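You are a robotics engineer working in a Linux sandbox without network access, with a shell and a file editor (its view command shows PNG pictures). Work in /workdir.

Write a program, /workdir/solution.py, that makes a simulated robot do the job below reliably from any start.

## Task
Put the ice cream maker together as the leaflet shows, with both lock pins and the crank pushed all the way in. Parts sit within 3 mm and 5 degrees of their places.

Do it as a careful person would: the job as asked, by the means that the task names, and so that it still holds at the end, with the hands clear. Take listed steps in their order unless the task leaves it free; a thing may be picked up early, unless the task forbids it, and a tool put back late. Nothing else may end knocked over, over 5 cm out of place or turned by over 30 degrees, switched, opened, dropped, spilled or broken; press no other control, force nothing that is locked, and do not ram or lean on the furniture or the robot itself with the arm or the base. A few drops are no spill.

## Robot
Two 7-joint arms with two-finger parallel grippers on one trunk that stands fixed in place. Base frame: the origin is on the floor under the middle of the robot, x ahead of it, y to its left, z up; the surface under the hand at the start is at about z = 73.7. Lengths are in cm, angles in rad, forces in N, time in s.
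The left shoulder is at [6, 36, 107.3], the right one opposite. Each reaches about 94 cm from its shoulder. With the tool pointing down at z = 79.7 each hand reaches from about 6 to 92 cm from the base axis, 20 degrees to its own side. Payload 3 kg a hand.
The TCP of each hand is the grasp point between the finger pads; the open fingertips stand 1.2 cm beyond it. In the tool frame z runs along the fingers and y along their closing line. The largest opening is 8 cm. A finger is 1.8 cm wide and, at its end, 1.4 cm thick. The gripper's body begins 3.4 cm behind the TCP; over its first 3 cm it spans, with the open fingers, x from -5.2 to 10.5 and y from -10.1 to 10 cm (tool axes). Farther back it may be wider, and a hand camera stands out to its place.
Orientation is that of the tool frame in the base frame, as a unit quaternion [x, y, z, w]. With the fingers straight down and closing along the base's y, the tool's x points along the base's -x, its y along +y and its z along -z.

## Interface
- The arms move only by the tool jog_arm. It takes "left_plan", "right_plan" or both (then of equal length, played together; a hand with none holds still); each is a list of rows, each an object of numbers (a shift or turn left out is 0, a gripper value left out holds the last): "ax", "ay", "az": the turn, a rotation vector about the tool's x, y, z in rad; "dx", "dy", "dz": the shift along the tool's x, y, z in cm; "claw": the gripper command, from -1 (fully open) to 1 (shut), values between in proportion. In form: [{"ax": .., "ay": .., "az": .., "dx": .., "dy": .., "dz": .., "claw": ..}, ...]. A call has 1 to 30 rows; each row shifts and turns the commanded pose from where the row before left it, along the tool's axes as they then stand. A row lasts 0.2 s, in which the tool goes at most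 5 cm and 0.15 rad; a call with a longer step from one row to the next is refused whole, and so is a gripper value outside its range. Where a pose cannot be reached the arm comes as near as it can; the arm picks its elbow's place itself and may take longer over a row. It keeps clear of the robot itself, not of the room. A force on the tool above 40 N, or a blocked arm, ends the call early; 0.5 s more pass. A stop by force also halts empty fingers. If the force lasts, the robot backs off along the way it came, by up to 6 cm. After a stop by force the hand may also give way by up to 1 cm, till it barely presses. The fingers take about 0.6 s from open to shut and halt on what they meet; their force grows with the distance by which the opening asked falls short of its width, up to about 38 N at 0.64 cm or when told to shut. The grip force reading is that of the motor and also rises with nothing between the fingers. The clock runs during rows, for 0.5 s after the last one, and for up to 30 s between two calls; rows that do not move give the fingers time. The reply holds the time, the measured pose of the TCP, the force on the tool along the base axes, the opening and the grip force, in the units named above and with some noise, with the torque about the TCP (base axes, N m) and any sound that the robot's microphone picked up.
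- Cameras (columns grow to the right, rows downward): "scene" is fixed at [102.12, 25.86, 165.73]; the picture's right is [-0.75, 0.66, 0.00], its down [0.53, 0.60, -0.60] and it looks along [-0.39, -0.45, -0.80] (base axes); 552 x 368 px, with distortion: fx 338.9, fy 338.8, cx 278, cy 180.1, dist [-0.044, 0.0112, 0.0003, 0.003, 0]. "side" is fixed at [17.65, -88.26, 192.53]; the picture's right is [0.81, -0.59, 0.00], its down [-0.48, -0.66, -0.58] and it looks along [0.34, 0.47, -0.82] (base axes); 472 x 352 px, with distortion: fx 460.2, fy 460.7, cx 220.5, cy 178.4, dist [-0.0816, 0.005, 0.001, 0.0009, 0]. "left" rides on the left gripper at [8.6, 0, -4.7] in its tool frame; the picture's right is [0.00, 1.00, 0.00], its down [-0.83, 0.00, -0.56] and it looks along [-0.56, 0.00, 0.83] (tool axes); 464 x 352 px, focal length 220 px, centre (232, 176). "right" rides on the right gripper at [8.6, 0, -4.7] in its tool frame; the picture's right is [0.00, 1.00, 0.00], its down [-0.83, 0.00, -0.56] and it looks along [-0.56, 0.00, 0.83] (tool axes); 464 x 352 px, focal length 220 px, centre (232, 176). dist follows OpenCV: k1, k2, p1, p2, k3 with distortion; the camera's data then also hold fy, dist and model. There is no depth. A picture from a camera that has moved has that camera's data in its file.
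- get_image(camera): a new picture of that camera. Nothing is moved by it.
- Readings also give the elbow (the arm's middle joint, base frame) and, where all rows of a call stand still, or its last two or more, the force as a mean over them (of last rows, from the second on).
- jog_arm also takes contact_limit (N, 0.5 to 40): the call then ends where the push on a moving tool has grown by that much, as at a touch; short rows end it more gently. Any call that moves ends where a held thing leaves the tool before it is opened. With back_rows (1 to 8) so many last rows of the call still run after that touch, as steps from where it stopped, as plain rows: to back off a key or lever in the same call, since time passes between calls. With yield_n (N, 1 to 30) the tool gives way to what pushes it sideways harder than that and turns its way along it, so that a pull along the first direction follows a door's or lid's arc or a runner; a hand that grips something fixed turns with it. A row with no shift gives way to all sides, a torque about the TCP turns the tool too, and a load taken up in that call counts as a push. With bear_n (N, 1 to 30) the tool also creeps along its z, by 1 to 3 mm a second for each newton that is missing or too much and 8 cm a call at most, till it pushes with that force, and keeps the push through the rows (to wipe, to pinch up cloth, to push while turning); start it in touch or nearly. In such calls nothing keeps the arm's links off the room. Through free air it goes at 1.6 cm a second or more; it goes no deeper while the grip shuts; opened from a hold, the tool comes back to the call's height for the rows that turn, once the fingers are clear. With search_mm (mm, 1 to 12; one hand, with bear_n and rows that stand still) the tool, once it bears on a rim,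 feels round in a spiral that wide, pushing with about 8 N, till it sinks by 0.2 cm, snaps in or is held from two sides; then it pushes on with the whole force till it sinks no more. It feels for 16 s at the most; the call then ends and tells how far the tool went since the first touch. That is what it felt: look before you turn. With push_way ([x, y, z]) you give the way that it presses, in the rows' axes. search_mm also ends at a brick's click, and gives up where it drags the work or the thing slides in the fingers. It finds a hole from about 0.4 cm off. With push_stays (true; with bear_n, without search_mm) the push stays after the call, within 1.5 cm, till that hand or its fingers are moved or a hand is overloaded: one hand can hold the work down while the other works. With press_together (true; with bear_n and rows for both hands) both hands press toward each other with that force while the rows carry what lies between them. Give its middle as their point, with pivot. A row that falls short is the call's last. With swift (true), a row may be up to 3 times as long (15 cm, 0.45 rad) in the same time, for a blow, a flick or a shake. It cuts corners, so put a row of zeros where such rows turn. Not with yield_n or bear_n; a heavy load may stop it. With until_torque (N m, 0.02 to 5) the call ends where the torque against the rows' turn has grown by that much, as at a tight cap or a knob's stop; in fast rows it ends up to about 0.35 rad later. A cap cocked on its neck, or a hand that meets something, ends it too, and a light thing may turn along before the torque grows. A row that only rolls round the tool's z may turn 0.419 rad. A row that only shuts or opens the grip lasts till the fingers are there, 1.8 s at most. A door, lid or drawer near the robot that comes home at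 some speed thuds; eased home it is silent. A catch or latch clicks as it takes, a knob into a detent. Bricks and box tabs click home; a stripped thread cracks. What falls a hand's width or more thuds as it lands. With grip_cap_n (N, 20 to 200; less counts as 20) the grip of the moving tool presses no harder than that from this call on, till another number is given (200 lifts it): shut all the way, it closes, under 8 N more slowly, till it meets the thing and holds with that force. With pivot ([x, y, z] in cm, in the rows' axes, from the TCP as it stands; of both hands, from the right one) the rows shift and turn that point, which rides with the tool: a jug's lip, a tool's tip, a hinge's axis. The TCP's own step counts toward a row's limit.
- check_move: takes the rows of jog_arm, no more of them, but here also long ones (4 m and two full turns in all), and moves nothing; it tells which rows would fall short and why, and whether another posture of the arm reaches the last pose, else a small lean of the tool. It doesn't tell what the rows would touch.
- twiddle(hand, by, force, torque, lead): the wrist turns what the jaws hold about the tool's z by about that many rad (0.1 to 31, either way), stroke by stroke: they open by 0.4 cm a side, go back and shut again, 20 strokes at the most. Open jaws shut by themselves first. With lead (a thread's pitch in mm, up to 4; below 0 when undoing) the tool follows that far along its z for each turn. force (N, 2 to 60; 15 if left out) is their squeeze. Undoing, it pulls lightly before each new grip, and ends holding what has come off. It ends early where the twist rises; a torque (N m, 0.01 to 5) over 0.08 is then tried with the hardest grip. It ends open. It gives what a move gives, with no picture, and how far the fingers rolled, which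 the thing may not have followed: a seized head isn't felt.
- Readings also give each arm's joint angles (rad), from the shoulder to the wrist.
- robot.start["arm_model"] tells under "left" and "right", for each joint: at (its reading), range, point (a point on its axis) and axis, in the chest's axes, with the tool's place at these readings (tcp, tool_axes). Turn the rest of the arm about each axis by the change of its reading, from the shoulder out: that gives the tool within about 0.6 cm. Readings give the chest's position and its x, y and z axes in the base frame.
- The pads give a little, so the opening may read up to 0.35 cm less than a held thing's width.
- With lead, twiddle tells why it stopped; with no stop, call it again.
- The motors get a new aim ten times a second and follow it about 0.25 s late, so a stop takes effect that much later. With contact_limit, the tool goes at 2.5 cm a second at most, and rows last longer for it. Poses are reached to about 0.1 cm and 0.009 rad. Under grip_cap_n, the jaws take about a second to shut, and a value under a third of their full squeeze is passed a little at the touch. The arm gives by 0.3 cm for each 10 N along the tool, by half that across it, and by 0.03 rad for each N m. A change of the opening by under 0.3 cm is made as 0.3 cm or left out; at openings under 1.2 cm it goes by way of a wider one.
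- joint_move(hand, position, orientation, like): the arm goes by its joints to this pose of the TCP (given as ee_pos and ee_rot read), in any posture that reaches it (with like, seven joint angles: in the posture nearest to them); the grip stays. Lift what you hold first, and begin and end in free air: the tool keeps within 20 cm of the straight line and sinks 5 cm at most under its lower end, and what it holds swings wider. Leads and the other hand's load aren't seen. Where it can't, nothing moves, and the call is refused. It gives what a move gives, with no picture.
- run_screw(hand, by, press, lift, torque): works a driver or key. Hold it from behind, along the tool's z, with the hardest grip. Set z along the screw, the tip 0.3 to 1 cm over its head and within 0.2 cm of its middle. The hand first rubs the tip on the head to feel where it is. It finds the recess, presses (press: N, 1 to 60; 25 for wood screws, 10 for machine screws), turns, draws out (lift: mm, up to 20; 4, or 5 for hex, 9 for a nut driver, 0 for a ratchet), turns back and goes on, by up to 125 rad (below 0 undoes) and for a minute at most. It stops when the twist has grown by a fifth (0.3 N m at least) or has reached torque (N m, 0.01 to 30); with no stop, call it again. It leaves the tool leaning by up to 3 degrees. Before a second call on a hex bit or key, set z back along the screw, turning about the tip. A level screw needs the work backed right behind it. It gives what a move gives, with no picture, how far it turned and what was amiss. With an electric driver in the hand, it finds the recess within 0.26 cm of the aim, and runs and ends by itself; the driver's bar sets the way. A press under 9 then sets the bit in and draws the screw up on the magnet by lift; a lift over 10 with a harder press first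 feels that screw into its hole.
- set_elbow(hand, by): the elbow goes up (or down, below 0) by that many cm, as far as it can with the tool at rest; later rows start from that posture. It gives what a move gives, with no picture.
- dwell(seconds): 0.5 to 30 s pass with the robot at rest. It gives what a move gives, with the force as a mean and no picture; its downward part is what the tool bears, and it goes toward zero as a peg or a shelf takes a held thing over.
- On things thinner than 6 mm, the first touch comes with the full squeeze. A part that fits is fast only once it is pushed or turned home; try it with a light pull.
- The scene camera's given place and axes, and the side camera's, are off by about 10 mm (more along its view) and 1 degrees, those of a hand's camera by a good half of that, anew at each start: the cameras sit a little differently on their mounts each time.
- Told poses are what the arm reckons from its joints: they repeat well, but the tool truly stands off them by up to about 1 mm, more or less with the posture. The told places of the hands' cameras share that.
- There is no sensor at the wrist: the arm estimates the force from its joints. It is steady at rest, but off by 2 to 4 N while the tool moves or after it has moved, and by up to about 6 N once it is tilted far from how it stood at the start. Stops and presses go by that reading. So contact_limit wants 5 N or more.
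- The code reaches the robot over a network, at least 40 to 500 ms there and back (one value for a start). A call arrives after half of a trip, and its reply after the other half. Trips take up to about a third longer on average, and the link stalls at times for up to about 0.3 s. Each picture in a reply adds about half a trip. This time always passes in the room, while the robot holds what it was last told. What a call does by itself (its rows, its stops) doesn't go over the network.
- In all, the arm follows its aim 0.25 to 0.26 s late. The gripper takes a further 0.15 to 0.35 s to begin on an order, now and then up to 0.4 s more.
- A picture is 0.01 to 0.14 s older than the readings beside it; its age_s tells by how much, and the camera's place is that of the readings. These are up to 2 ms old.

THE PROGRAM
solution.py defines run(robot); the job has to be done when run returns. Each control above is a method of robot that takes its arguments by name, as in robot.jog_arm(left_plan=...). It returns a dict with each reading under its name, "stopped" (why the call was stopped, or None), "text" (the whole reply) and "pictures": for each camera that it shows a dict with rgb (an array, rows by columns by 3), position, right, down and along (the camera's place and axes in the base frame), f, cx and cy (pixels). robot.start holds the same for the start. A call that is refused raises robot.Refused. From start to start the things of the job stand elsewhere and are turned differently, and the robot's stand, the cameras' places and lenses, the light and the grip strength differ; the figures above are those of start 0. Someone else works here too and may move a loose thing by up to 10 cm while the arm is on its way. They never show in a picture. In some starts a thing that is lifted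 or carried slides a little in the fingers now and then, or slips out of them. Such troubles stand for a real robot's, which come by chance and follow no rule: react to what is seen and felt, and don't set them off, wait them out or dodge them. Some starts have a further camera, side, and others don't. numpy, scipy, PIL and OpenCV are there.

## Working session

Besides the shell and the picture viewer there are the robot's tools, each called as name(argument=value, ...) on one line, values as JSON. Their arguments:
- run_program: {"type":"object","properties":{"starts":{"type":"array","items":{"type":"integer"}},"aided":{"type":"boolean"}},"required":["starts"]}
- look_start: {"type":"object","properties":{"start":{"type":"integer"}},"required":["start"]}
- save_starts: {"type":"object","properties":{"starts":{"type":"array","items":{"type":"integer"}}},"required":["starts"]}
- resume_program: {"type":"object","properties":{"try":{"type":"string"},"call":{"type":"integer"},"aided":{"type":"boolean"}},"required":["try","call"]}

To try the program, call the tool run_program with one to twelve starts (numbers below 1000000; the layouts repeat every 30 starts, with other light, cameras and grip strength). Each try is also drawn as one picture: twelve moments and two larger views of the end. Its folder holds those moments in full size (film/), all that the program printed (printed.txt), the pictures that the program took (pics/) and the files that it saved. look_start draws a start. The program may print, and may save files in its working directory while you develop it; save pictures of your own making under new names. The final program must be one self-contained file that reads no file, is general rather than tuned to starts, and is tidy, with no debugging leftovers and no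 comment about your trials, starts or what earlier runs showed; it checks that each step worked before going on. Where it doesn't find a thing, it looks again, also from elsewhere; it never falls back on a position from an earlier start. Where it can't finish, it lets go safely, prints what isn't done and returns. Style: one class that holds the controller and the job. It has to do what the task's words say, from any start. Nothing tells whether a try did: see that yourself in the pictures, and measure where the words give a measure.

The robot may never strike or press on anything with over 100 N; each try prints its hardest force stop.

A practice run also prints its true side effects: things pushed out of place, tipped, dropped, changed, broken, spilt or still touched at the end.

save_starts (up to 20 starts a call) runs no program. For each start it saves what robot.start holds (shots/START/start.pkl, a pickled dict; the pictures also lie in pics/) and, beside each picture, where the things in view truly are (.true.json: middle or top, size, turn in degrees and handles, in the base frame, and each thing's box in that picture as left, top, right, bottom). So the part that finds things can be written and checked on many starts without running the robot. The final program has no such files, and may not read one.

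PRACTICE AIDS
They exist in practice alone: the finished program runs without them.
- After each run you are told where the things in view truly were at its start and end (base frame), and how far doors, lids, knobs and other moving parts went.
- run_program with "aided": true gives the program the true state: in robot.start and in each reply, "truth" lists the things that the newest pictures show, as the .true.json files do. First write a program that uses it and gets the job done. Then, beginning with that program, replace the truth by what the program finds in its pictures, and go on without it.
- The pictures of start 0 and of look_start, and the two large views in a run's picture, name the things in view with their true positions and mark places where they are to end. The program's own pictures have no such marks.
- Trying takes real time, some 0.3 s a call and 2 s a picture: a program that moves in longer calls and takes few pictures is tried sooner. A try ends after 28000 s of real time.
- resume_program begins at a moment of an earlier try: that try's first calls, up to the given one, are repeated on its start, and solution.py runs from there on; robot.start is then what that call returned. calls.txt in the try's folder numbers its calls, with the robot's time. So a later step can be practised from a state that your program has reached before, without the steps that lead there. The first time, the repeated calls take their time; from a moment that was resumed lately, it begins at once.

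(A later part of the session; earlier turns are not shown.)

```bash
cd /workdir && ls && wc -l src/*.py dev/*.py && cat src/1_geometry.py src/4_parts.py
```

```text
dev
pics
runs
shots
solution.py
src
start0
tmp
    74 src/1_geometry.py
   117 src/2_shapes.py
   244 src/3_vision.py
   105 src/4_parts.py
   662 src/5_job.py
    44 dev/ba.py
    49 dev/base0.py
    58 dev/base1.py
    22 dev/cam.py
    55 dev/dims.py
    38 dev/dims2.py
    12 dev/ed.py
    87 dev/exp1.py
    77 dev/exp2.py
    25 dev/exp3.py
    35 dev/geo.py
    66 dev/hooks.py
    71 dev/lib.py
    16 dev/mont.py
    28 dev/plan.py
    11 dev/show.py
    60 dev/surv.py
    27 dev/tr.py
    21 dev/tubtest.py
  2004 total
"""Puts the hand-cranked ice cream maker together with two arms and their hand cameras.

Lengths are in cm, angles in degrees unless they are rotation vectors, and poses are 4 x 4 matrices.
"""
from itertools import combinations, product
from types import SimpleNamespace

import cv2
import numpy as np
from numpy.linalg import inv, norm
from scipy.cluster.hierarchy import fclusterdata
from scipy.ndimage import gaussian_filter1d, maximum_filter
from scipy.optimize import least_squares
from scipy.spatial import ConvexHull, cKDTree
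from scipy.spatial.transform import Rotation


# ---------------------------------------------------------------- poses

def shift(x=0.0, y=0.0, z=0.0):
    pose = np.eye(4)
    pose[:3, 3] = x, y, z
    return pose


def turn(vector):
    pose = np.eye(4)
    pose[:3, :3] = cv2.Rodrigues(np.array(vector, float))[0]
    return pose


def rx(angle):
    return turn([np.radians(angle), 0, 0])


def ry(angle):
    return turn([0, np.radians(angle), 0])


def rz(angle):
    return turn([0, 0, np.radians(angle)])


def rotvec(pose):
    return Rotation.from_matrix(pose[:3, :3]).as_rotvec()


def transform(pose, points):
    return np.asarray(points) @ pose[:3, :3].T + pose[:3, 3]


def unit(vectors):
    return vectors / np.maximum(norm(vectors, axis=-1, keepdims=True), 1e-9)


def wrap(angle):
    return (angle + 180) % 360 - 180


def heading(vector):
    return np.degrees(np.arctan2(vector[1], vector[0]))


def between(a, b):
    return np.degrees(np.arctan2(norm(np.cross(a, b)), np.dot(a, b)))


def ramp(value, zero, one):
    return np.clip((value - zero) / (one - zero), 0, 1)


SAME = np.eye(4)
DOWN = ry(180)
UP = np.array([0.0, 0.0, 1.0])


# ---------------------------------------------------------------- the hand, and how each part is taken and fitted

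SIDE = {"left": 1, "right": -1}
OTHER = {"left": "right", "right": "left"}
TRAY = {"left": "tray 1", "right": "tray 2"}
# The hand behind the fingers, as boxes in the tool frame: body, plug, camera, its strut, wrist.
HAND_BOXES = np.array([[(-2.3, 2.3), (-10.2, 10.2), (-11, -3.4)], [(-5.2, 0), (-1.6, 1.6), (-7.8, -4.3)],
                       [(7, 10.5), (-1.7, 1.7), (-8, -4.4)], [(0, 8), (-1.2, 1.2), (-10, -6.5)],
                       [(-5, 5), (-10, 5), (-24, -11)]])
HAND_CORNERS = np.array([corner for sides in HAND_BOXES for corner in product(*sides)])
HAND_CLOUD = np.array([point for sides in HAND_BOXES
                       for point in product(*(np.linspace(a, b, int((b - a) / 2) + 2) for a, b in sides))])
FINGER_BOX = np.array([[(-0.95, 0.95), (0, 1.45), (-3.4, 1.2)]])
FINGER_FLARE = 0.58
FREE_HEIGHT = 21.5


def box_distance(boxes, points):
    outside = np.maximum(boxes[:, None, :, 0] - points, points - boxes[:, None, :, 1])
    return norm(outside.clip(0), axis=2).min(initial=99)


def pointing(yaw=0, pitch=0):
    """The tool down with its camera looking along yaw, then swung by pitch to point that way too."""
    return rz(yaw) @ ry(-pitch) @ DOWN


def tip_drop(pitch):
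    """How far the lowest edge of pitched fingertips lies under the TCP."""
    return 1.2 * np.cos(np.radians(pitch)) + 0.9 * abs(np.sin(np.radians(pitch)))


def looking(point, yaw, slant, distance, roll=0):
    """The tool pose from which the hand's camera looks at a point."""
    return shift(*point) @ rz(yaw) @ ry(180 - slant) @ rz(90 + roll) @ shift(z=-distance) @ inv(MOUNT)


def touching(point, yaw, pitches, swings=(0,)):
    """Tool poses whose shut fingertips meet an upright face at a point, coming along yaw."""
    return [shift(*point) @ rz(yaw) @ rx(swing) @ pointing(0, pitch) @ shift(0.9, 0, -1.2) @ rz(flip)
            for pitch, swing, flip in product(pitches, swings, (0, 180))]


def grips(poses, width, opening, cost=0.0):
    return [SimpleNamespace(pose=pose, width=width, opening=opening, cost=cost) for pose in poses]


ROUND = range(0, 360, 30)
PITCHES = (0, -10, 10, -20, 20, -30, 30, -40, 40)
GRIPS = {
    "tub": grips([rz(a) @ shift(0, 7.25, z) @ pointing(flip) for a, z, flip in product(range(0, 360, 15), (11.6, 12.9), (0, 180))
                  if abs(a % 180 - 90) > 25], 1.0, 3.2),
    "can": grips([rz(a) @ shift(0, 3.85, 10.1) @ pointing(flip, p) for a, flip, p in product(ROUND, (0, 180), PITCHES)], 0.38, 2.0),
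    "dasher": grips([shift(z=13) @ pointing(a, p) for a, p in product(range(0, 360, 45), PITCHES)], 0.8, 4),
    "cover": grips([shift(z=1.42 + tip_drop(p)) @ pointing(a, p) for a, p in product(ROUND, PITCHES)], 2.3, 5),
    "gear": grips([shift(z=0.2 + tip_drop(p)) @ pointing(a, p) for a, p in product(ROUND, PITCHES)], 4.0, 6.5),
    "frame": grips([shift(z=4.2) @ pointing(a + flip, p) for a, flip, p in product((0, -25, 25), (0, 180), PITCHES)], 4.1, 7)
    + grips([rz(side) @ shift(0, -short, 4.1) @ rx(roll) @ pointing(flip)
             for side, short, roll, flip in product((0, 180), (0.7, 1.4), (20, 25, 30), (0, 180))], 4.5, 8, 6),
    "pin": grips([shift(0, -1.5, tip_drop(p) - 0.72) @ pointing(90, p) @ rz(flip)
                  for p, flip in product((0, 10, 15, 20, 25, 30, 40), (0, 180))], 1.5, 3.2),
    "crank": grips([rx(90) @ shift(0.32, -1.75, tip_drop(p) - 0.85) @ pointing(90, p) @ rz(flip)
                    for p, flip in product((-20, -10, 0, 10, 20), (0, 180))], 0.72, 2.2),
}
# How a thing may lie on a level top, and by what turn about the upright it looks the same (0: by any).
RESTS = {
    "tray": [(SAME, 180)],
    "tub": [(SAME, 180)],
    "can": [(SAME, 0)],
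    "dasher": [(SAME, 90)],
    "cover": [(SAME, 0)],
    "gear": [(SAME, 0)],
    "frame": [(SAME, 360)],
    "pin": [(shift(z=0.8), 360)],
    "crank": [(shift(z=1) @ rx(-90), 360)],
}


def step(hand, seat, turns, way, run, braces=None, presses=None):
    """A step of the leaflet: the seat in the tub's frame, the turns that the part may have there, the way
    it goes in, the length over which it is guided, and where the other hand holds the tub against it."""
    return SimpleNamespace(hand=hand, seat=seat, turns=turns, way=np.array(way, float), run=run, braces=braces, presses=presses)


STEPS = {
    "can": step("left", shift(z=1.2), ROUND, -UP, 11.7),
    "dasher": step("left", shift(z=1.6), (0, 90, 180, 270), -UP, 10.4),
    "cover": step("left", shift(z=11.2), ROUND, -UP, 4.6),
    "gear": step("left", shift(z=13.7), ROUND, -UP, 2.1),
    "frame": step("right", shift(z=12.8), (0,), -UP, 2.4),
    "pin 1": step("right", shift(8.1, -1.75, 13.9), range(0, 360, 15), (0, 1, 0), 3.2,
                  touching((8.1, 2.1, 14.4), -90, (35, 45, 55), (0, 8, 15)), touching((0, -1.6, 0), 90, (35, 45))),
    "pin 2": step("right", shift(-8.1, -1.75, 13.9), range(0, 360, 15), (0, 1, 0), 3.2,
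                  touching((-8.1, 2.1, 14.4), -90, (35, 45, 55), (0, 15, 30)), touching((0, -1.6, 0), 90, (35, 45))),
    "crank": step("right", shift(11.1, 0, 17.2), (60, 75, 90, 270, 285, 300), (-1, 0, 0), 6.1,
                  touching((-9.85, 0, 14.5), 0, (25, 40), (-20, 0, 20)), touching((0.64, 0, 0), 180, (30,), (-20, 0, 20))),
}
# Tool poses, about the crank's handle, whose parted fingers lead it round.
FORKS = [shift(x=5.2, z=0.3) @ rx(swing) @ pointing(180, pitch) for pitch, swing in product((20, 30), (-25, 0, 25))]


def kind_of(name):
    return name.split()[0]
```

```bash
cd /workdir && sed -n 1,420p src/5_job.py
```

```text
class Assembler:
    """Drives the two arms and does the leaflet's steps. A RuntimeError tells of a mishap to recover from."""

    def __init__(self, robot):
        self.robot = robot
        self.readings = robot.start
        self.shoulders = {hand: np.add(robot.start["chest position"], robot.start["arm_model"][hand]["point"][0])
                          for hand in SIDE}
        self.corrections = {hand: SAME for hand in SIDE}
        self.table = 74.0
        self.poses = {}
        self.clutter = np.zeros((0, 3))
        self.held = None
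        self.done = []

    # ------------------------------------------------------------ moving

    def tool(self, hand):
        pose = shift(*self.readings[f"{hand}_ee_pos"])
        pose[:3, :3] = Rotation.from_quat(self.readings[f"{hand}_ee_rot"]).as_matrix()
        return pose

    def opening(self, hand):
        return self.readings[f"{hand}_grip_width"]

    def force(self, hand):
        return np.array(self.readings[f"{hand}_wrist_force"])

    def posture(self, hand, tools):
        """The tool's lean as a rotation vector, its yaw, its roll from the middle of its range, and the wrist."""
        axis, place = tools[..., :3, 2], tools[..., :3, 3]
        lean = unit(np.cross(axis, UP)) * np.arctan2(norm(axis[..., :2], axis=-1), -axis[..., 2])[..., None]
        middle = heading(np.moveaxis(place - self.shoulders[hand], -1, 0)) - 45 * SIDE[hand]
        roll = wrap(heading([tools[..., 1, 1] - tools[..., 0, 0], -tools[..., 1, 0] - tools[..., 0, 1]]) - middle)
        flange = place - 20.7 * axis
        wrist = flange + 8.8 * unit(np.cross(np.cross(axis, self.shoulders[hand] - flange), axis))
        return lean, middle + roll, roll, wrist

    def line(self, hand, start, end, shares):
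        """Poses on the straight way between two, rolling the way round that the wrist can go."""
        (lean, lean_end), (yaw, yaw_end), *_ = self.posture(hand, np.array([start, end]))
        return [shift(*(start + k * (end - start))[:3, 3]) @ turn(lean + k * (lean_end - lean))
                @ pointing(yaw + k * (yaw_end - yaw)) for k in shares]

    def rows(self, hand, path):
        steps = [inv(a) @ b for a, b in zip([self.tool(hand), *path], path)]
        return [dict(zip(("dx", "dy", "dz", "ax", "ay", "az"), map(float, [*s[:3, 3], *rotvec(s)]))) for s in steps]

    def play(self, hand, rows, **options):
        """Runs rows; tells whether a touch that was asked for ended them."""
        for first in range(0, len(rows), 30):
            self.readings = self.robot.jog_arm(**{f"{hand}_plan": rows[first:first + 30]}, **options)
            if self.held and self.opening(self.held.hand) < self.held.width / 2:
                raise RuntimeError(f"the {self.held.name} slipped out of the fingers")
            if self.readings["stopped"]:
                if "contact_limit" in options:
                    return True
                raise RuntimeError(f"the {hand} arm was stopped: {self.readings['stopped']}")
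        return False

    def move(self, hand, *targets, pace=4.5):
        """Goes through the targets in eased straight legs, at most pace cm a row."""
        path, start = [], self.tool(hand)
        for end in targets:
            lean, yaw, *_ = self.posture(hand, np.array([start, end]))
            swing = norm(lean[1] - lean[0]) + np.radians(abs(yaw[1] - yaw[0]))
            count = int(1.5 * max(norm((end - start)[:3, 3]) / pace, swing / 0.14)) + 1
            shares = np.arange(1, count + 1) / count
            path += self.line(hand, start, end, shares ** 2 * (3 - 2 * shares))
            start = end
        self.play(hand, self.rows(hand, path))
        if norm((self.tool(hand) - start)[:3, 3]) > 1.5:
            raise RuntimeError(f"the {hand} arm did not get where it should")

    def settle(self, hand, target):
        """Goes to a pose nearby and takes out the error of place that the joints' play leaves."""
        self.move(hand, target, pace=1)
        for _ in range(2):
            error = (target - self.tool(hand))[:3, 3]
            if norm(error) > 0.07:
                self.play(hand, self.rows(hand, [shift(*error) @ self.tool(hand)]))

    def feel(self, hand, way, limit, pace=0.3):
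        """Goes straight by the vector way till the push has grown by limit; tells whether it has."""
        count = int(norm(way) / pace) + 1
        path = [shift(*way * k / count) @ self.tool(hand) for k in range(1, count + 1)]
        return self.play(hand, self.rows(hand, path), contact_limit=limit)

    def feel_round(self, hand, way, force):
        """Bears along the direction way and circles till the held part finds its hole."""
        self.readings = self.robot.jog_arm(**{f"{hand}_plan": [{"dz": 0.0}] * 10}, bear_n=force, search_mm=5,
                                           push_way=(way @ self.tool(hand)[:3, :3]).tolist())

    def raised(self, hand, tool):
        """The pose, lifted till the hand and its load pass over all the parts."""
        points = [HAND_CORNERS, [1.5 * UP]]
        if self.held and self.held.hand == hand:
            points.append(transform(self.held.pose, SHAPES[kind_of(self.held.name)].cloud))
        lowest = transform(tool, np.concatenate(points))[:, 2].min()
        return shift(z=max(0, self.table + FREE_HEIGHT - lowest)) @ tool

    def travel(self, hand, target):
        """Goes up, over and down to a pose; beside the other hand the tool does not turn."""
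        way, end = [self.raised(hand, self.tool(hand))], self.raised(hand, target)
        leaving, nearing = (norm((pose - self.tool(OTHER[hand]))[:2, 3]) < 22 for pose in (way[0], end))
        if leaving:
            way.append(shift(y=22 * SIDE[hand]) @ way[0])
        if nearing:
            way.append(shift(*(way[-1] - end)[:2, 3]) @ end)
        self.move(hand, *way, end, target, pace=3.5 if self.held else 4.8)

    def park(self, hand):
        """Takes a hand out of the other's way; a load stays over the table."""
        rest = shift(38, 42 * SIDE[hand], self.table + 38) @ DOWN
        if self.held and self.held.hand == hand:
            reach = (self.middle(TRAY[hand]) - self.shoulders[hand])[:2] + [0, 5 * SIDE[hand]]
            spot = self.shoulders[hand][:2] + unit(reach) * min(norm(reach), 68)
            rest = self.raised(hand, shift(*spot) @ pointing(self.posture(hand, self.tool(hand))[1]))
        if norm((self.tool(hand) - rest)[:3, 3]) > 3:
            self.travel(hand, rest)

    def set_fingers(self, hand, opening):
        self.play(hand, [{"claw": float(np.clip(1 - opening / 4, -1, 1))}])

    # ------------------------------------------------------------ choosing poses

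    def cloud(self, name, pose=None):
        return transform(self.poses[name] if pose is None else pose, SHAPES[kind_of(name)].cloud)

    def obstacles(self, *left_out):
        return np.concatenate([self.clutter] + [self.cloud(name) for name in self.poses if name not in left_out])

    def strain(self, hand, tools):
        """What each pose costs the arm in stretch, roll and lean; infinite beyond its reach."""
        lean, _, roll, wrist = self.posture(hand, np.array(tools))
        stretch = norm(wrist - self.shoulders[hand], axis=-1)
        cost = ((stretch - 63).clip(0) / 4) ** 3 + (roll / 115) ** 4 + (norm(lean, axis=-1) / 0.55) ** 2
        return np.where((stretch < 71.75) & (abs(roll) < 152), cost, np.inf)

    def crowding(self, hand, tool, opening, others, own=np.zeros((0, 3))):
        """What a pose costs for want of room; infinite where hand or forearm would touch. The fingers may touch own."""
        everything = np.concatenate([others, own])
        everything = everything[norm(everything - tool[:3, 3], axis=1) < 45]
        wrist = self.posture(hand, tool)[3]
        along = unit(self.shoulders[hand] - wrist)
        forearm = norm(everything - wrist - ((everything - wrist) @ along).clip(0)[:, None] * along, axis=1)
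        near = transform(inv(tool), others[norm(others - tool[:3, 3], axis=1) < 10])
        near[:, 1] = abs(near[:, 1]) - opening / 2 - FINGER_FLARE * (-0.3 - near[:, 2]).clip(0)
        room = min(box_distance(HAND_BOXES, transform(inv(tool), everything)) - 0.3, box_distance(FINGER_BOX, near) - 0.05,
                   transform(tool, HAND_CORNERS)[:, 2].min() - self.table - 1.2, forearm.min(initial=99) - 7)
        return 0.6 / (room + 0.25) if room > 0 else np.inf

    def rate(self, hand, tools, *room):
        return np.array([cost + self.crowding(hand, tool, *room) if cost < np.inf else cost
                         for tool, cost in zip(tools, self.strain(hand, tools))])

    def reachable(self, hand, *targets):
        """Asks the arm whether it can travel to the first target and go on through the others."""
        start, end = self.raised(hand, self.tool(hand)), self.raised(hand, targets[0])
        rows = self.rows(hand, self.line(hand, start, end, np.linspace(0.1, 1, 8)) + list(targets))
        return "fall short" not in self.robot.check_move(**{f"{hand}_plan": rows})["text"]

    def cheapest(self, hand, tools, costs):
        """The number of the cheapest pose that the arm says it reaches, or None."""
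        return next((i for i in np.argsort(costs)[:10] if costs[i] < np.inf and self.reachable(hand, tools[i])), None)

    def brace_costs(self, name, tool):
        """What each way to back the tub costs while the hand that pushes stands at tool."""
        job = STEPS[name]
        others = np.concatenate([self.obstacles("tub", name), transform(tool, HAND_CLOUD)])
        return self.rate(OTHER[job.hand], self.poses["tub"] @ job.braces, 0, others, self.cloud("tub"))

    def seatings(self, name, hand, in_hand, width):
        """The poses that the part may take in the tub, the tool's pose for each, and its cost."""
        job, tub, others = STEPS[name], self.poses["tub"], self.obstacles(name)
        seats = [job.seat @ turn(job.way * np.radians(angle)) for angle in job.turns]
        tools = tub @ seats @ inv(in_hand)
        costs = np.concatenate([self.rate(hand, [tool], width + 0.8, others, self.cloud(name, tub @ seat))
                                for seat, tool in zip(seats, tools)])
        if job.braces:
            costs += [self.brace_costs(name, tool).min() if cost < np.inf and hand == job.hand else np.inf
                      for tool, cost in zip(tools, costs)]
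        return seats, tools, costs

    def choose_grip(self, name, hand):
        """The grip that is easiest here and at the seat; one that only serves here costs extra."""
        choices = GRIPS[kind_of(name)]
        tools = [self.poses[name] @ grip.pose for grip in choices]
        others, own = self.obstacles(name), self.cloud(name)
        costs = np.array([grip.cost + self.rate(hand, [tool], grip.opening, others, own)[0]
                          for grip, tool in zip(choices, tools)]) + 25
        for i in np.argsort(costs)[:30]:
            costs[i] -= max(0, 25 - self.seatings(name, hand, inv(choices[i].pose), choices[i].width)[2].min())
        best = self.cheapest(hand, tools, costs)
        return None if best is None else choices[best]

    # ------------------------------------------------------------ looking

    def picture(self, hand):
        return make_view(self.robot.get_image(camera=hand)["pictures"][hand], self.opening(hand), self.corrections[hand])

    def middle(self, name):
        return transform(self.poses[name], SHAPES[kind_of(name)].middle)

    def screens(self, *left_out):
        """The triangles of the parts that stand about and may hide others."""
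        return [transform(pose, SHAPES[kind_of(name)].triangles) for name, pose in self.poses.items()
                if name not in (*left_out, *TRAY.values(), self.held and self.held.name)]

    def look_at(self, hand, point, distance=26):
        """Two pictures of a point from the left and the right of the arm's line to it."""
        self.park(OTHER[hand])
        views, bearing = [], heading(point - self.shoulders[hand])
        for aside in (-25, 25):
            tools = [self.raised(hand, looking(point, bearing + aside, slant, distance * farther))
                     for slant, farther in ((25, 1), (35, 1), (42, 1.15), (48, 1.4), (55, 1.8))]
            self.travel(hand, tools[np.argmin(self.strain(hand, tools) + np.arange(5))])
            views.append(self.picture(hand))
        return views

    def refit(self, name, views, spread, starts=None, reach=7):
        """Fits a thing from its last pose or from given ones, and keeps the result if the views confirm it."""
        shape, screens = SHAPES[kind_of(name)], self.screens(name)
        needed, starts = (0.24, [self.poses[name]]) if starts is None else (0.3, starts)
        if name == "tub":
            spread = (*spread[:3], 0.002, 0.002, spread[5])
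            if "frame" in self.done:
                shape, screens = SHAPES["framed tub"], self.screens("tub", "frame")
        fits = [fit(shape, start, views, shift(*transform(start, shape.middle)), spread, screens, reach) for start in starts]
        pose, share = max(fits, key=lambda result: result[1], default=(None, 0))
        if share > needed:
            self.place(name, pose)
        return share > needed

    def place(self, name, pose):
        """Notes a thing's pose; what sits in the tub goes with it."""
        if name == "tub":
            for part in self.riders():
                self.poses[part] = pose @ inv(self.poses["tub"]) @ self.poses[part]
        self.poses[name] = pose

    def riders(self):
        return [name for name in STEPS if name in self.poses and self.seat_error(name)[1] < 1.5]

    def seek(self, name, views, low=(35, -80), high=(105, 80)):
        """Searches a patch of the table for a thing, in each way that it may lie."""
        kind = kind_of(name)
        floor = self.table + (0 if kind in ("tub", "tray") else 0.45)
        rivals = [self.cloud(other) for other in self.poses if other != name and (kind_of(other) == "tray") == (kind == "tray")]
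        taken = cKDTree(np.concatenate([np.zeros((1, 3)), *rivals]))
        starts = [pose for rest, period in RESTS[kind]
                  for pose in search(SHAPES[kind], shift(z=floor) @ rest, period, views, low, high, 6)
                  if np.mean(taken.query(self.cloud(name, pose))[0] < 0.8) < 0.4]
        return self.refit(name, views, (0.5, 0.5, 0.5, 2, 2, 5), starts, 5)

    def face_label(self, views, before):
        """Turns the tub's pose end for end if its pale label, or else its pose before, speaks for that."""
        tub = self.poses["tub"]
        evidence = 3 * tub[:3, 0] @ before[:3, 0]
        for view, side in product(views, (1, -1)):
            spots = np.array([(x, y * side, z) for x, y in arc(7.4, range(-110, -69, 5)) for z in (5, 5.8, 6.6, 7.4)])
            facing = (unit(transform(inv(tub), view.pose[:3, 3]) - spots) * unit(spots * [1, 1, 0])).sum(1)
            pixels = project(view, transform(tub, spots))[None]
            red, _, blue = sample(view.smooth, pixels)[0].T
            paleness = ramp(blue / (red + 5), 0.4, 0.7) - 0.5
            evidence += side * (sample(open_mask(view), pixels)[0] * ramp(facing, 0.2, 0.5) * paleness).sum()
        if evidence < 0:
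            self.place("tub", tub @ rz(180))

    def locate(self, name, hand):
        """Looks for a thing where it was, then around there, then all over the table."""
        before, spread = self.poses[name], (0.5, 0.5, 0.2, 2, 2, 4)
        views = self.look_at(hand, self.middle(name), 30 if name == "tub" else 25)
        if self.refit(name, views, spread, [before]):
            return
        if not self.seek(name, views, self.middle(name)[:2] - 15, self.middle(name)[:2] + 15):
            for eye, place in (("left", "tray 1"), ("left", "tub"), ("right", "tub"), ("right", "tray 2")):
                views += self.look_at(eye, self.middle(place), 42)
            if not self.seek(name, views):
                raise RuntimeError(f"the {name} is nowhere to be seen")
        if name == "tub":
            self.face_label(views, before)
        if not self.refit(name, self.look_at(hand, self.middle(name)), spread):
            raise RuntimeError(f"a closer look does not confirm the {name}")

    def survey(self):
        """Calibrates both hand cameras on a round of views, and finds the table and all things in them."""
        views, spots = [], []
        for hand, side in SIDE.items():
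            self.park(OTHER[hand])
            own = []
            for x, y, yaw, slant, distance, roll in ((66, 48, 15, 25, 46, 0), (70, 26, 50, 40, 48, -10),
                                                     (68, 24, -10, 10, 41, 0), (68, 14, -45, 17, 43, 65),
                                                     (72, 14, -75, 42, 50, 10), (74, 14, -15, 52, 47, -15),
                                                     (74, 2, -20, 36, 48, 15)):
                self.travel(hand, looking((x, y * side, self.table), yaw * side, slant, distance, roll * side))
                own.append(self.picture(hand))
            self.corrections[hand], seen = calibrate(own)
            for view in own:
                view.pose = view.told @ self.corrections[hand]
            views += own
            spots.extend(seen)
        spots, levels = np.array(spots), self.table + np.arange(-5, 5, 0.05)
        votes = sum(np.exp(-((spots[:, 2:] - levels - floor) / 0.2) ** 2).sum(0) for floor in (0, 0.6))
        self.table = levels[votes.argmax()]
        for name in ("tub", "tray 1", "tray 2", "can", "dasher", "cover", "gear", "frame", "crank", "pin 1", "pin 2"):
            if not self.seek(name, views):
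                for hand, side in SIDE.items():
                    views += self.look_at(hand, np.array([72, 32 * side, self.table]), 40)
                if not self.seek(name, views):
                    raise RuntimeError(f"the {name} is nowhere to be seen")
            self.table = self.poses["tub"][2, 3]
        self.face_label(views, 0 * SAME)
        self.poses["tray 1"], self.poses["tray 2"] = sorted((self.poses["tray 1"], self.poses["tray 2"]), key=lambda p: -p[1, 3])
        spots = spots[abs(spots[:, 2] - self.table - 20) < 17]
        spots = spots[cKDTree(self.obstacles("tray 1", "tray 2")).query(spots)[0] > 6]
        spots = spots[cKDTree(spots).query(spots, [12])[0][:, 0] < 3]
        if len(spots) > 1:
            groups = fclusterdata(spots, 7, "distance")
            self.clutter = spots[groups == np.bincount(groups).argmax()]

    def see_held(self):
        """Measures how the held part sits in the fingers; gives the picture, with the part as a blind spot."""
        held, view = self.held, self.picture(self.held.hand)
        shape = SHAPES[kind_of(held.name)]

        def fit_from(start):
            return fit(shape, view.tool @ start @ held.pose, [view], view.tool, (0.25, 0.1, 0.25, 1.5, 3, 2))

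        pose, share = fit_from(SAME)
        if share < 0.8 * held.share:
            slides = [shift(x, 0, z) @ ry(pitch) for x, z, pitch in product((-0.4, 0, 0.4), (0, 0.5), (-16, -8, 0, 8, 16))]
            rival, rival_share = max(map(fit_from, slides + held.guesses), key=lambda result: result[1])
            if rival_share > 1.15 * share:
                pose, share = rival, rival_share
        held.pose, held.share, held.guesses = inv(view.tool) @ pose, share, []
        view.blind = np.concatenate([view.blind, transform(pose, shape.triangles)])
        return view

    # ------------------------------------------------------------ the tub's place

    def inside_trays(self, spots):
        """How far each spot lies inside the band round the two trays, where the table is sure to be."""
        sides = ConvexHull(np.concatenate([self.cloud("tray 1"), self.cloud("tray 2")])[:, :2]).equations
        return -(spots @ sides[:, :2].T + sides[:, 2]).max(1)

    def station_costs(self, tubs):
        """What the steps still to do cost the arms with the tub at each of these poses."""
        def best(hand, tools):
            return self.strain(hand, tubs[:, None] @ np.array(tools)).min(1).clip(0, 50)

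        costs = [best("right", [STEPS["crank"].seat @ shift(z=-7.5) @ fork for fork in FORKS])]
        for name, job in STEPS.items():
            if name not in self.done and job.braces:
                grip = pointing(90, 20) if name != "crank" else shift(y=-1.75) @ pointing(90, 20)
                costs += [best(job.hand, [shift(*-job.way * back) @ job.seat @ grip]) for back in (0, job.run + 1)]
                costs.append(best(OTHER[job.hand], job.braces))
            elif name not in self.done:
                costs.append(best(job.hand, [shift(z=28) @ pointing(a, p) for a, p in product((0, 180), (-15, 0, 15))]))
        return np.transpose(costs)

    def choose_station(self):
        """A free place and a turn for the tub where both arms work best, with a free straight way to it."""
        here = self.poses["tub"][:2, 3]
        spots = here + np.array(list(product(np.arange(-30, 12, 1.5), np.arange(-21, 22, 1.5))))
        low = cKDTree(self.obstacles("tub", *self.done)[:, :2])
        way = np.min([low.query(here + k * (spots - here))[0] for k in np.linspace(0, 1, 12)], axis=0)
        free = (self.inside_trays(spots) > 5.5) & (low.query(spots)[0] > 8.5) & (way >= min(7.8, low.query(here)[0] - 0.1))
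        for name in STEPS:
            if name not in self.done:
                free &= norm(spots - self.poses[name][:2, 3], axis=1) > 18
        tubs = np.array([shift(*spot, self.table) @ rz(yaw) for spot in [here, *spots[free]] for yaw in range(-110, 31, 10)])
        return tubs[np.argmin(self.station_costs(tubs).sum(1) + 0.05 * norm(tubs[:, :2, 3] - here, axis=1))]

    def slide_tub(self, goal):
        """Slides and turns the tub toward a pose, as far as one hold goes."""
        def way(grip, part):
            tub = self.poses["tub"]
            angle = wrap(heading(goal[:, 0]) - heading(tub[:, 0])) * part
            return [shift(*k * (goal - tub)[:2, 3]) @ tub @ rz(k * angle) @ grip.pose for k in np.linspace(0, 1, 7)]

        holds = GRIPS["tub"]
        if "frame" in self.done:
            holds = grips([STEPS["frame"].seat @ shift(z=4.2) @ pointing(flip) for flip in (0, 180)], 4.1, 7)
        own, others, options = self.cloud("tub"), self.obstacles("tub", "frame"), []
        for hand, grip, part in product(SIDE, holds, (1, 0.5, 0)):
            tools = way(grip, part)
            cost = self.strain(hand, tools).max() + 20 * (1 - part) + grip.pose[2, 3]
            if cost < np.inf:
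                cost += max(self.crowding(hand, tools[0], grip.opening, others, own),
                            *(self.crowding(hand, tool, grip.opening, self.obstacles("tub", *self.done)) for tool in tools))
                options.append((cost, hand, grip, part))
        for cost, hand, grip, part in sorted(options, key=lambda option: option[0])[:12]:
            self.park(OTHER[hand])
            if cost < np.inf and self.reachable(hand, *way(grip, part)):
                break
        else:
            raise RuntimeError("there is no hold to move the tub by")
        self.take_hold("tub", hand, grip)
        tools = way(grip, part)
        path = [pose for a, b in zip(tools, tools[1:]) for pose in self.line(hand, a, b, np.linspace(0.2, 1, 5))]
        self.play(hand, self.rows(hand, path))
        self.place("tub", self.tool(hand) @ inv(grip.pose))
        self.set_fingers(hand, grip.opening)
        self.locate("tub", hand)

    def arrange_tub(self):
        """Brings the tub to where both hands reach all that is left to do."""
        for _ in range(4):
            goal = self.choose_station()
            now, then = self.station_costs(np.array([self.poses["tub"], goal]))
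            if now.max() < then.max() + (4 if self.done else 2):
                return
            self.slide_tub(goal)

    # ------------------------------------------------------------ handling parts

    def take_hold(self, name, hand, grip):
```

```bash
cd /workdir && sed -n 420,1000p src/5_job.py
```

```text
    def take_hold(self, name, hand, grip):
        """Comes near, makes sure that the thing is still there, and shuts the fingers on it."""
        self.park(OTHER[hand])
        self.set_fingers(hand, grip.opening)
        self.travel(hand, self.raised(hand, self.poses[name] @ grip.pose @ shift(z=-5)))
        for approach in (self.move, self.settle):
            if not self.refit(name, [self.picture(hand)], (0.4, 0.4, 0.08, 0.5, 0.5, 3)):
                raise RuntimeError(f"the {name} is no longer where it was")
            tool = self.poses[name] @ grip.pose
            approach(hand, tool @ shift(z=-4))
        if self.feel(hand, (tool - self.tool(hand))[:3, 3], 7):
            if norm((tool - self.tool(hand))[:3, 3]) > 0.5:
                raise RuntimeError(f"the fingers met something on the way to the {name}")
            self.move(hand, shift(z=0.15) @ self.tool(hand))
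        self.set_fingers(hand, 0)
        if not -0.3 - 0.1 * grip.width < self.opening(hand) - grip.width < 0.4 + 0.1 * grip.width:
            self.set_fingers(hand, grip.opening)
            raise RuntimeError(f"the fingers did not get the {name}")

    def pick(self, name):
        for hand in (STEPS[name].hand, OTHER[STEPS[name].hand]):
            self.park(OTHER[hand])
            grip = self.choose_grip(name, hand)
            if grip:
                break
        else:
            raise RuntimeError(f"no hand can get at the {name}")
        self.take_hold(name, hand, grip)
        pose = inv(self.tool(hand)) @ self.poses[name]
        self.held = SimpleNamespace(name=name, hand=hand, pose=pose, width=self.opening(hand), share=0.6, guesses=[])
        if grip.cost:
            centre = transform(pose, 4.1 * UP)
            self.held.guesses = [rx(roll) @ shift(*-centre) for roll in range(-32, 33, 4)]
        self.move(hand, shift(z=3) @ self.tool(hand), pace=1)
        self.move(hand, self.raised(hand, self.tool(hand)), pace=3.5)
        self.see_held()

    def release(self, back=0 * UP):
        """Opens the fingers a little and draws them off the part."""
        held, self.held = self.held, None
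        self.poses[held.name] = self.tool(held.hand) @ held.pose
        self.set_fingers(held.hand, held.width + 1.0)
        self.move(held.hand, shift(*back) @ self.tool(held.hand) @ shift(z=-4), pace=1.5)

    def set_down(self):
        """Stands the held part on a free spot near its hand, to be taken anew."""
        raise RuntimeError("set_down")

    def aim(self, name, seat):
        """Measures the part and the tub in the same pictures, and lines the part up just short of its way in."""
        job, hand = STEPS[name], self.held.hand

        def ready(back):
            return self.poses["tub"] @ shift(*-job.way * (job.run + back)) @ seat @ inv(self.held.pose)

        views = []
        for aside in (-4, 4):
            tool = shift(z=4) @ ready(1.5) @ shift(y=aside)
            tools = [shift(*nearer * unit((self.shoulders[hand] - tool[:3, 3])[:2])) @ tool for nearer in (0, 3, 6)]
            tool = tools[np.argmin(self.strain(hand, tools) + [0, 3, 6])]
            (self.move if views else self.travel)(hand, tool)
            views.append(self.see_held())
        if not self.refit("tub", views, (0.4, 0.4, 0.1, 0.2, 0.2, 3)):
            raise RuntimeError("the tub is no longer where it was")
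        self.move(hand, ready(0.8), pace=2)
        self.see_held()
        self.settle(hand, ready(0.5))

    def short_by(self, name):
        """How far the held part still has to go to its seat."""
        job = STEPS[name]
        return (job.seat - inv(self.poses["tub"]) @ self.tool(self.held.hand) @ self.held.pose)[:3, 3] @ job.way

    def lower_in(self, name, seat):
        hand = self.held.hand
        self.aim(name, seat)
        if self.short_by(name) < 6 or not self.feel(hand, -UP * (self.short_by(name) - 2.5), 8, 0.5):
            self.settle(hand, self.poses["tub"] @ shift(z=self.short_by(name)) @ seat @ inv(self.held.pose))
            if not self.feel(hand, -UP * (self.short_by(name) + 0.8), 9, 0.2):
                raise RuntimeError(f"the {name} meets no seat")
        if self.short_by(name) > 0.3:
            self.feel_round(hand, -UP, 12)
        if self.short_by(name) > 1.0:
            raise RuntimeError(f"the {name} does not go in")
        self.release()

    def brace(self, name, pushing):
        """Sets the other hand's fingertips behind the tub, in line with a push by the tool at the pose pushing."""
        job = STEPS[name]
        hand = OTHER[job.hand]
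        self.park(job.hand)
        best = self.cheapest(hand, self.poses["tub"] @ job.braces, self.brace_costs(name, pushing))
        if best is None:
            raise RuntimeError("the other hand cannot get behind the tub")
        self.set_fingers(hand, 0)
        self.travel(hand, self.poses["tub"] @ shift(*job.way * 1.5 + 3 * UP) @ job.braces[best])
        if not self.refit("tub", [self.picture(hand)], (0.3, 0.3, 0.05, 0, 0, 2)):
            raise RuntimeError("the tub is no longer where it was")
        self.move(hand, self.poses["tub"] @ shift(*job.way) @ job.braces[best], pace=2)
        self.settle(hand, self.poses["tub"] @ job.braces[best])

    def push_home(self, name, distance):
        """Pushes over the distance against the fit's drag, on till the stop is felt, and eases off again."""
        job = STEPS[name]
        way, before = self.poses["tub"][:3, :3] @ job.way, self.force(job.hand)
        if not self.feel(job.hand, way * distance, 24, 0.25):
            self.feel(job.hand, way * 3, 12, 0.12)
        back = np.clip(0.06 * (before - self.force(job.hand)) @ way, 0, 1.5)
        self.move(job.hand, shift(*-way * back) @ self.tool(job.hand), pace=0.4)

    def unbrace(self, name):
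        job = STEPS[name]
        hand = OTHER[job.hand]
        self.move(hand, shift(*self.poses["tub"][:3, :3] @ job.way * 1.5) @ self.tool(hand), pace=0.6)

    def push_in(self, name, seat):
        job, hand = STEPS[name], self.held.hand
        self.brace(name, self.poses["tub"] @ seat @ inv(self.held.pose))
        self.aim(name, seat)
        way = self.poses["tub"][:3, :3] @ job.way
        if self.feel(hand, way * 2, 16, 0.12):
            self.move(hand, shift(*-way * 2) @ self.tool(hand), pace=0.5)
            raise RuntimeError(f"the {name} missed its hole")
        self.push_home(name, self.short_by(name))
        self.unbrace(name)
        self.release(-way)

    def press_in(self, name):
        """Pushes a pin or the crank that sticks out, with the shut fingertips."""
        job, short = STEPS[name], self.seat_error(name)[0]
        tools = self.poses["tub"] @ job.seat @ job.presses
        best = self.cheapest(job.hand, tools, self.rate(job.hand, tools, 0, self.obstacles(name), self.cloud(name)))
        if best is None:
            raise RuntimeError(f"the hand cannot get at the {name}")
        self.brace(name, tools[best])
        self.set_fingers(job.hand, 0)
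        start = self.poses["tub"] @ shift(*-job.way * (short + 1)) @ job.seat @ job.presses[best]
        self.travel(job.hand, start)
        self.push_home(name, short + 1)
        self.move(job.hand, start, pace=0.6)
        self.unbrace(name)

    def seat_error(self, name):
        """How far a part stands short of its seat and beside it, and by what angle its axis is off."""
        job = STEPS[name]
        pose = inv(job.seat) @ inv(self.poses["tub"]) @ self.poses[name]
        centre = job.way * (SHAPES[kind_of(name)].middle @ job.way)
        gap = centre - transform(pose, centre)
        return gap @ job.way, norm(np.cross(gap, job.way)), between(pose[:3, :3] @ job.way, job.way)

    def is_seated(self, name):
        short, beside, angle = self.seat_error(name)
        return -0.6 < short < 0.35 and beside < 0.5 and angle < 5

    def inspect(self, name, hand):
        """Looks at the tub and the part just put there; tells whether it sits in its seat."""
        job = STEPS[name]
        views = self.look_at(hand, transform(self.poses["tub"], job.seat[:3, 3] * [0.5, 0.5, 0] + 13 * UP), 22)
        if not self.refit("tub", views, (0.5, 0.5, 0.1, 0, 0, 4)):
            raise RuntimeError("the tub is no longer where it was")
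        starts = [self.poses[name], self.poses["tub"] @ job.seat @ rz(heading((inv(self.poses["tub"]) @ self.poses[name])[:, 0]) * abs(job.way[2]))]
        if name == "crank":
            starts += [starts[1] @ rx(angle) for angle in range(-96, 97, 6)]
        return self.refit(name, views, (0.3, 0.3, 0.3, 2, 2, 3), starts) and self.is_seated(name)

    def hang_crank(self):
        """Leads the crank's handle to the bottom, as the leaflet shows it."""
        job = STEPS["crank"]
        hand, hub = job.hand, self.poses["tub"] @ job.seat
        angle = np.degrees(rotvec(inv(hub) @ self.poses["crank"])[0])
        if abs(angle) < 2.5:
            return
        arcs = [hub @ rx(a) @ shift(z=-7.5) @ rx(-a) for a in np.linspace(angle, 0, 5)]
        tools = arcs[-1] @ np.array(FORKS)
        best = self.cheapest(hand, tools, self.rate(hand, tools, 4, self.obstacles("crank"), self.cloud("crank", hub)))
        if best is None:
            raise RuntimeError("the hand cannot get at the crank's handle")
        self.set_fingers(hand, 4)
        self.travel(hand, arcs[0] @ FORKS[best] @ shift(z=-4))
        self.feel(hand, (arcs[0] @ FORKS[best] - self.tool(hand))[:3, 3], 7)
        self.set_fingers(hand, 2.4)
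        self.move(hand, *(pose @ FORKS[best] for pose in arcs[1:]), pace=0.6)
        self.settle(hand, tools[best])
        self.set_fingers(hand, 4)
        self.move(hand, self.tool(hand) @ shift(z=-4), pace=1.5)
        self.inspect("crank", hand)

    def recover(self):
        """Notes a part that was lost, and lifts both hands clear."""
        held = self.held
        if held and self.opening(held.hand) < held.width / 2:
            pose = self.tool(held.hand) @ held.pose
            self.poses[held.name], self.held = shift(*pose[:2, 3], self.table), None
        for hand in SIDE:
            self.move(hand, self.raised(hand, self.tool(hand)), pace=2)

    def attempt(self, name):
        job = STEPS[name]
        if not self.held:
            self.arrange_tub()
            self.locate(name, job.hand)
            if job.braces and name in self.riders():
                self.press_in(name)
                return self.inspect(name, job.hand)
            if self.is_seated(name):
                return True
            self.pick(name)
        hand = self.held.hand
        seats, tools, costs = self.seatings(name, hand, self.held.pose, self.held.width)
        best = self.cheapest(hand, tools, costs)
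        if best is None:
            self.set_down()
            return False
        (self.push_in if job.braces else self.lower_in)(name, seats[best])
        return self.inspect(name, hand)

    def install(self, name):
        for retry in range(4):
            try:
                if retry:
                    self.locate("tub", OTHER[self.held.hand] if self.held else STEPS[name].hand)
                if self.attempt(name):
                    self.done.append(name)
                    return
            except (RuntimeError, self.robot.Refused) as mishap:
                print(f"{name}: {mishap}")
                self.recover()
        raise RuntimeError(f"the {name} could not be fitted")

    def run(self):
        try:
            self.survey()
            for name in STEPS:
                self.install(name)
            self.hang_crank()
        except (RuntimeError, self.robot.Refused) as mishap:
            print(f"Stopped: {mishap}. Not done: {', '.join(name for name in STEPS if name not in self.done)}")
        for hand in SIDE:
            self.park(hand)


def run(robot):
    Assembler(robot).run()
```

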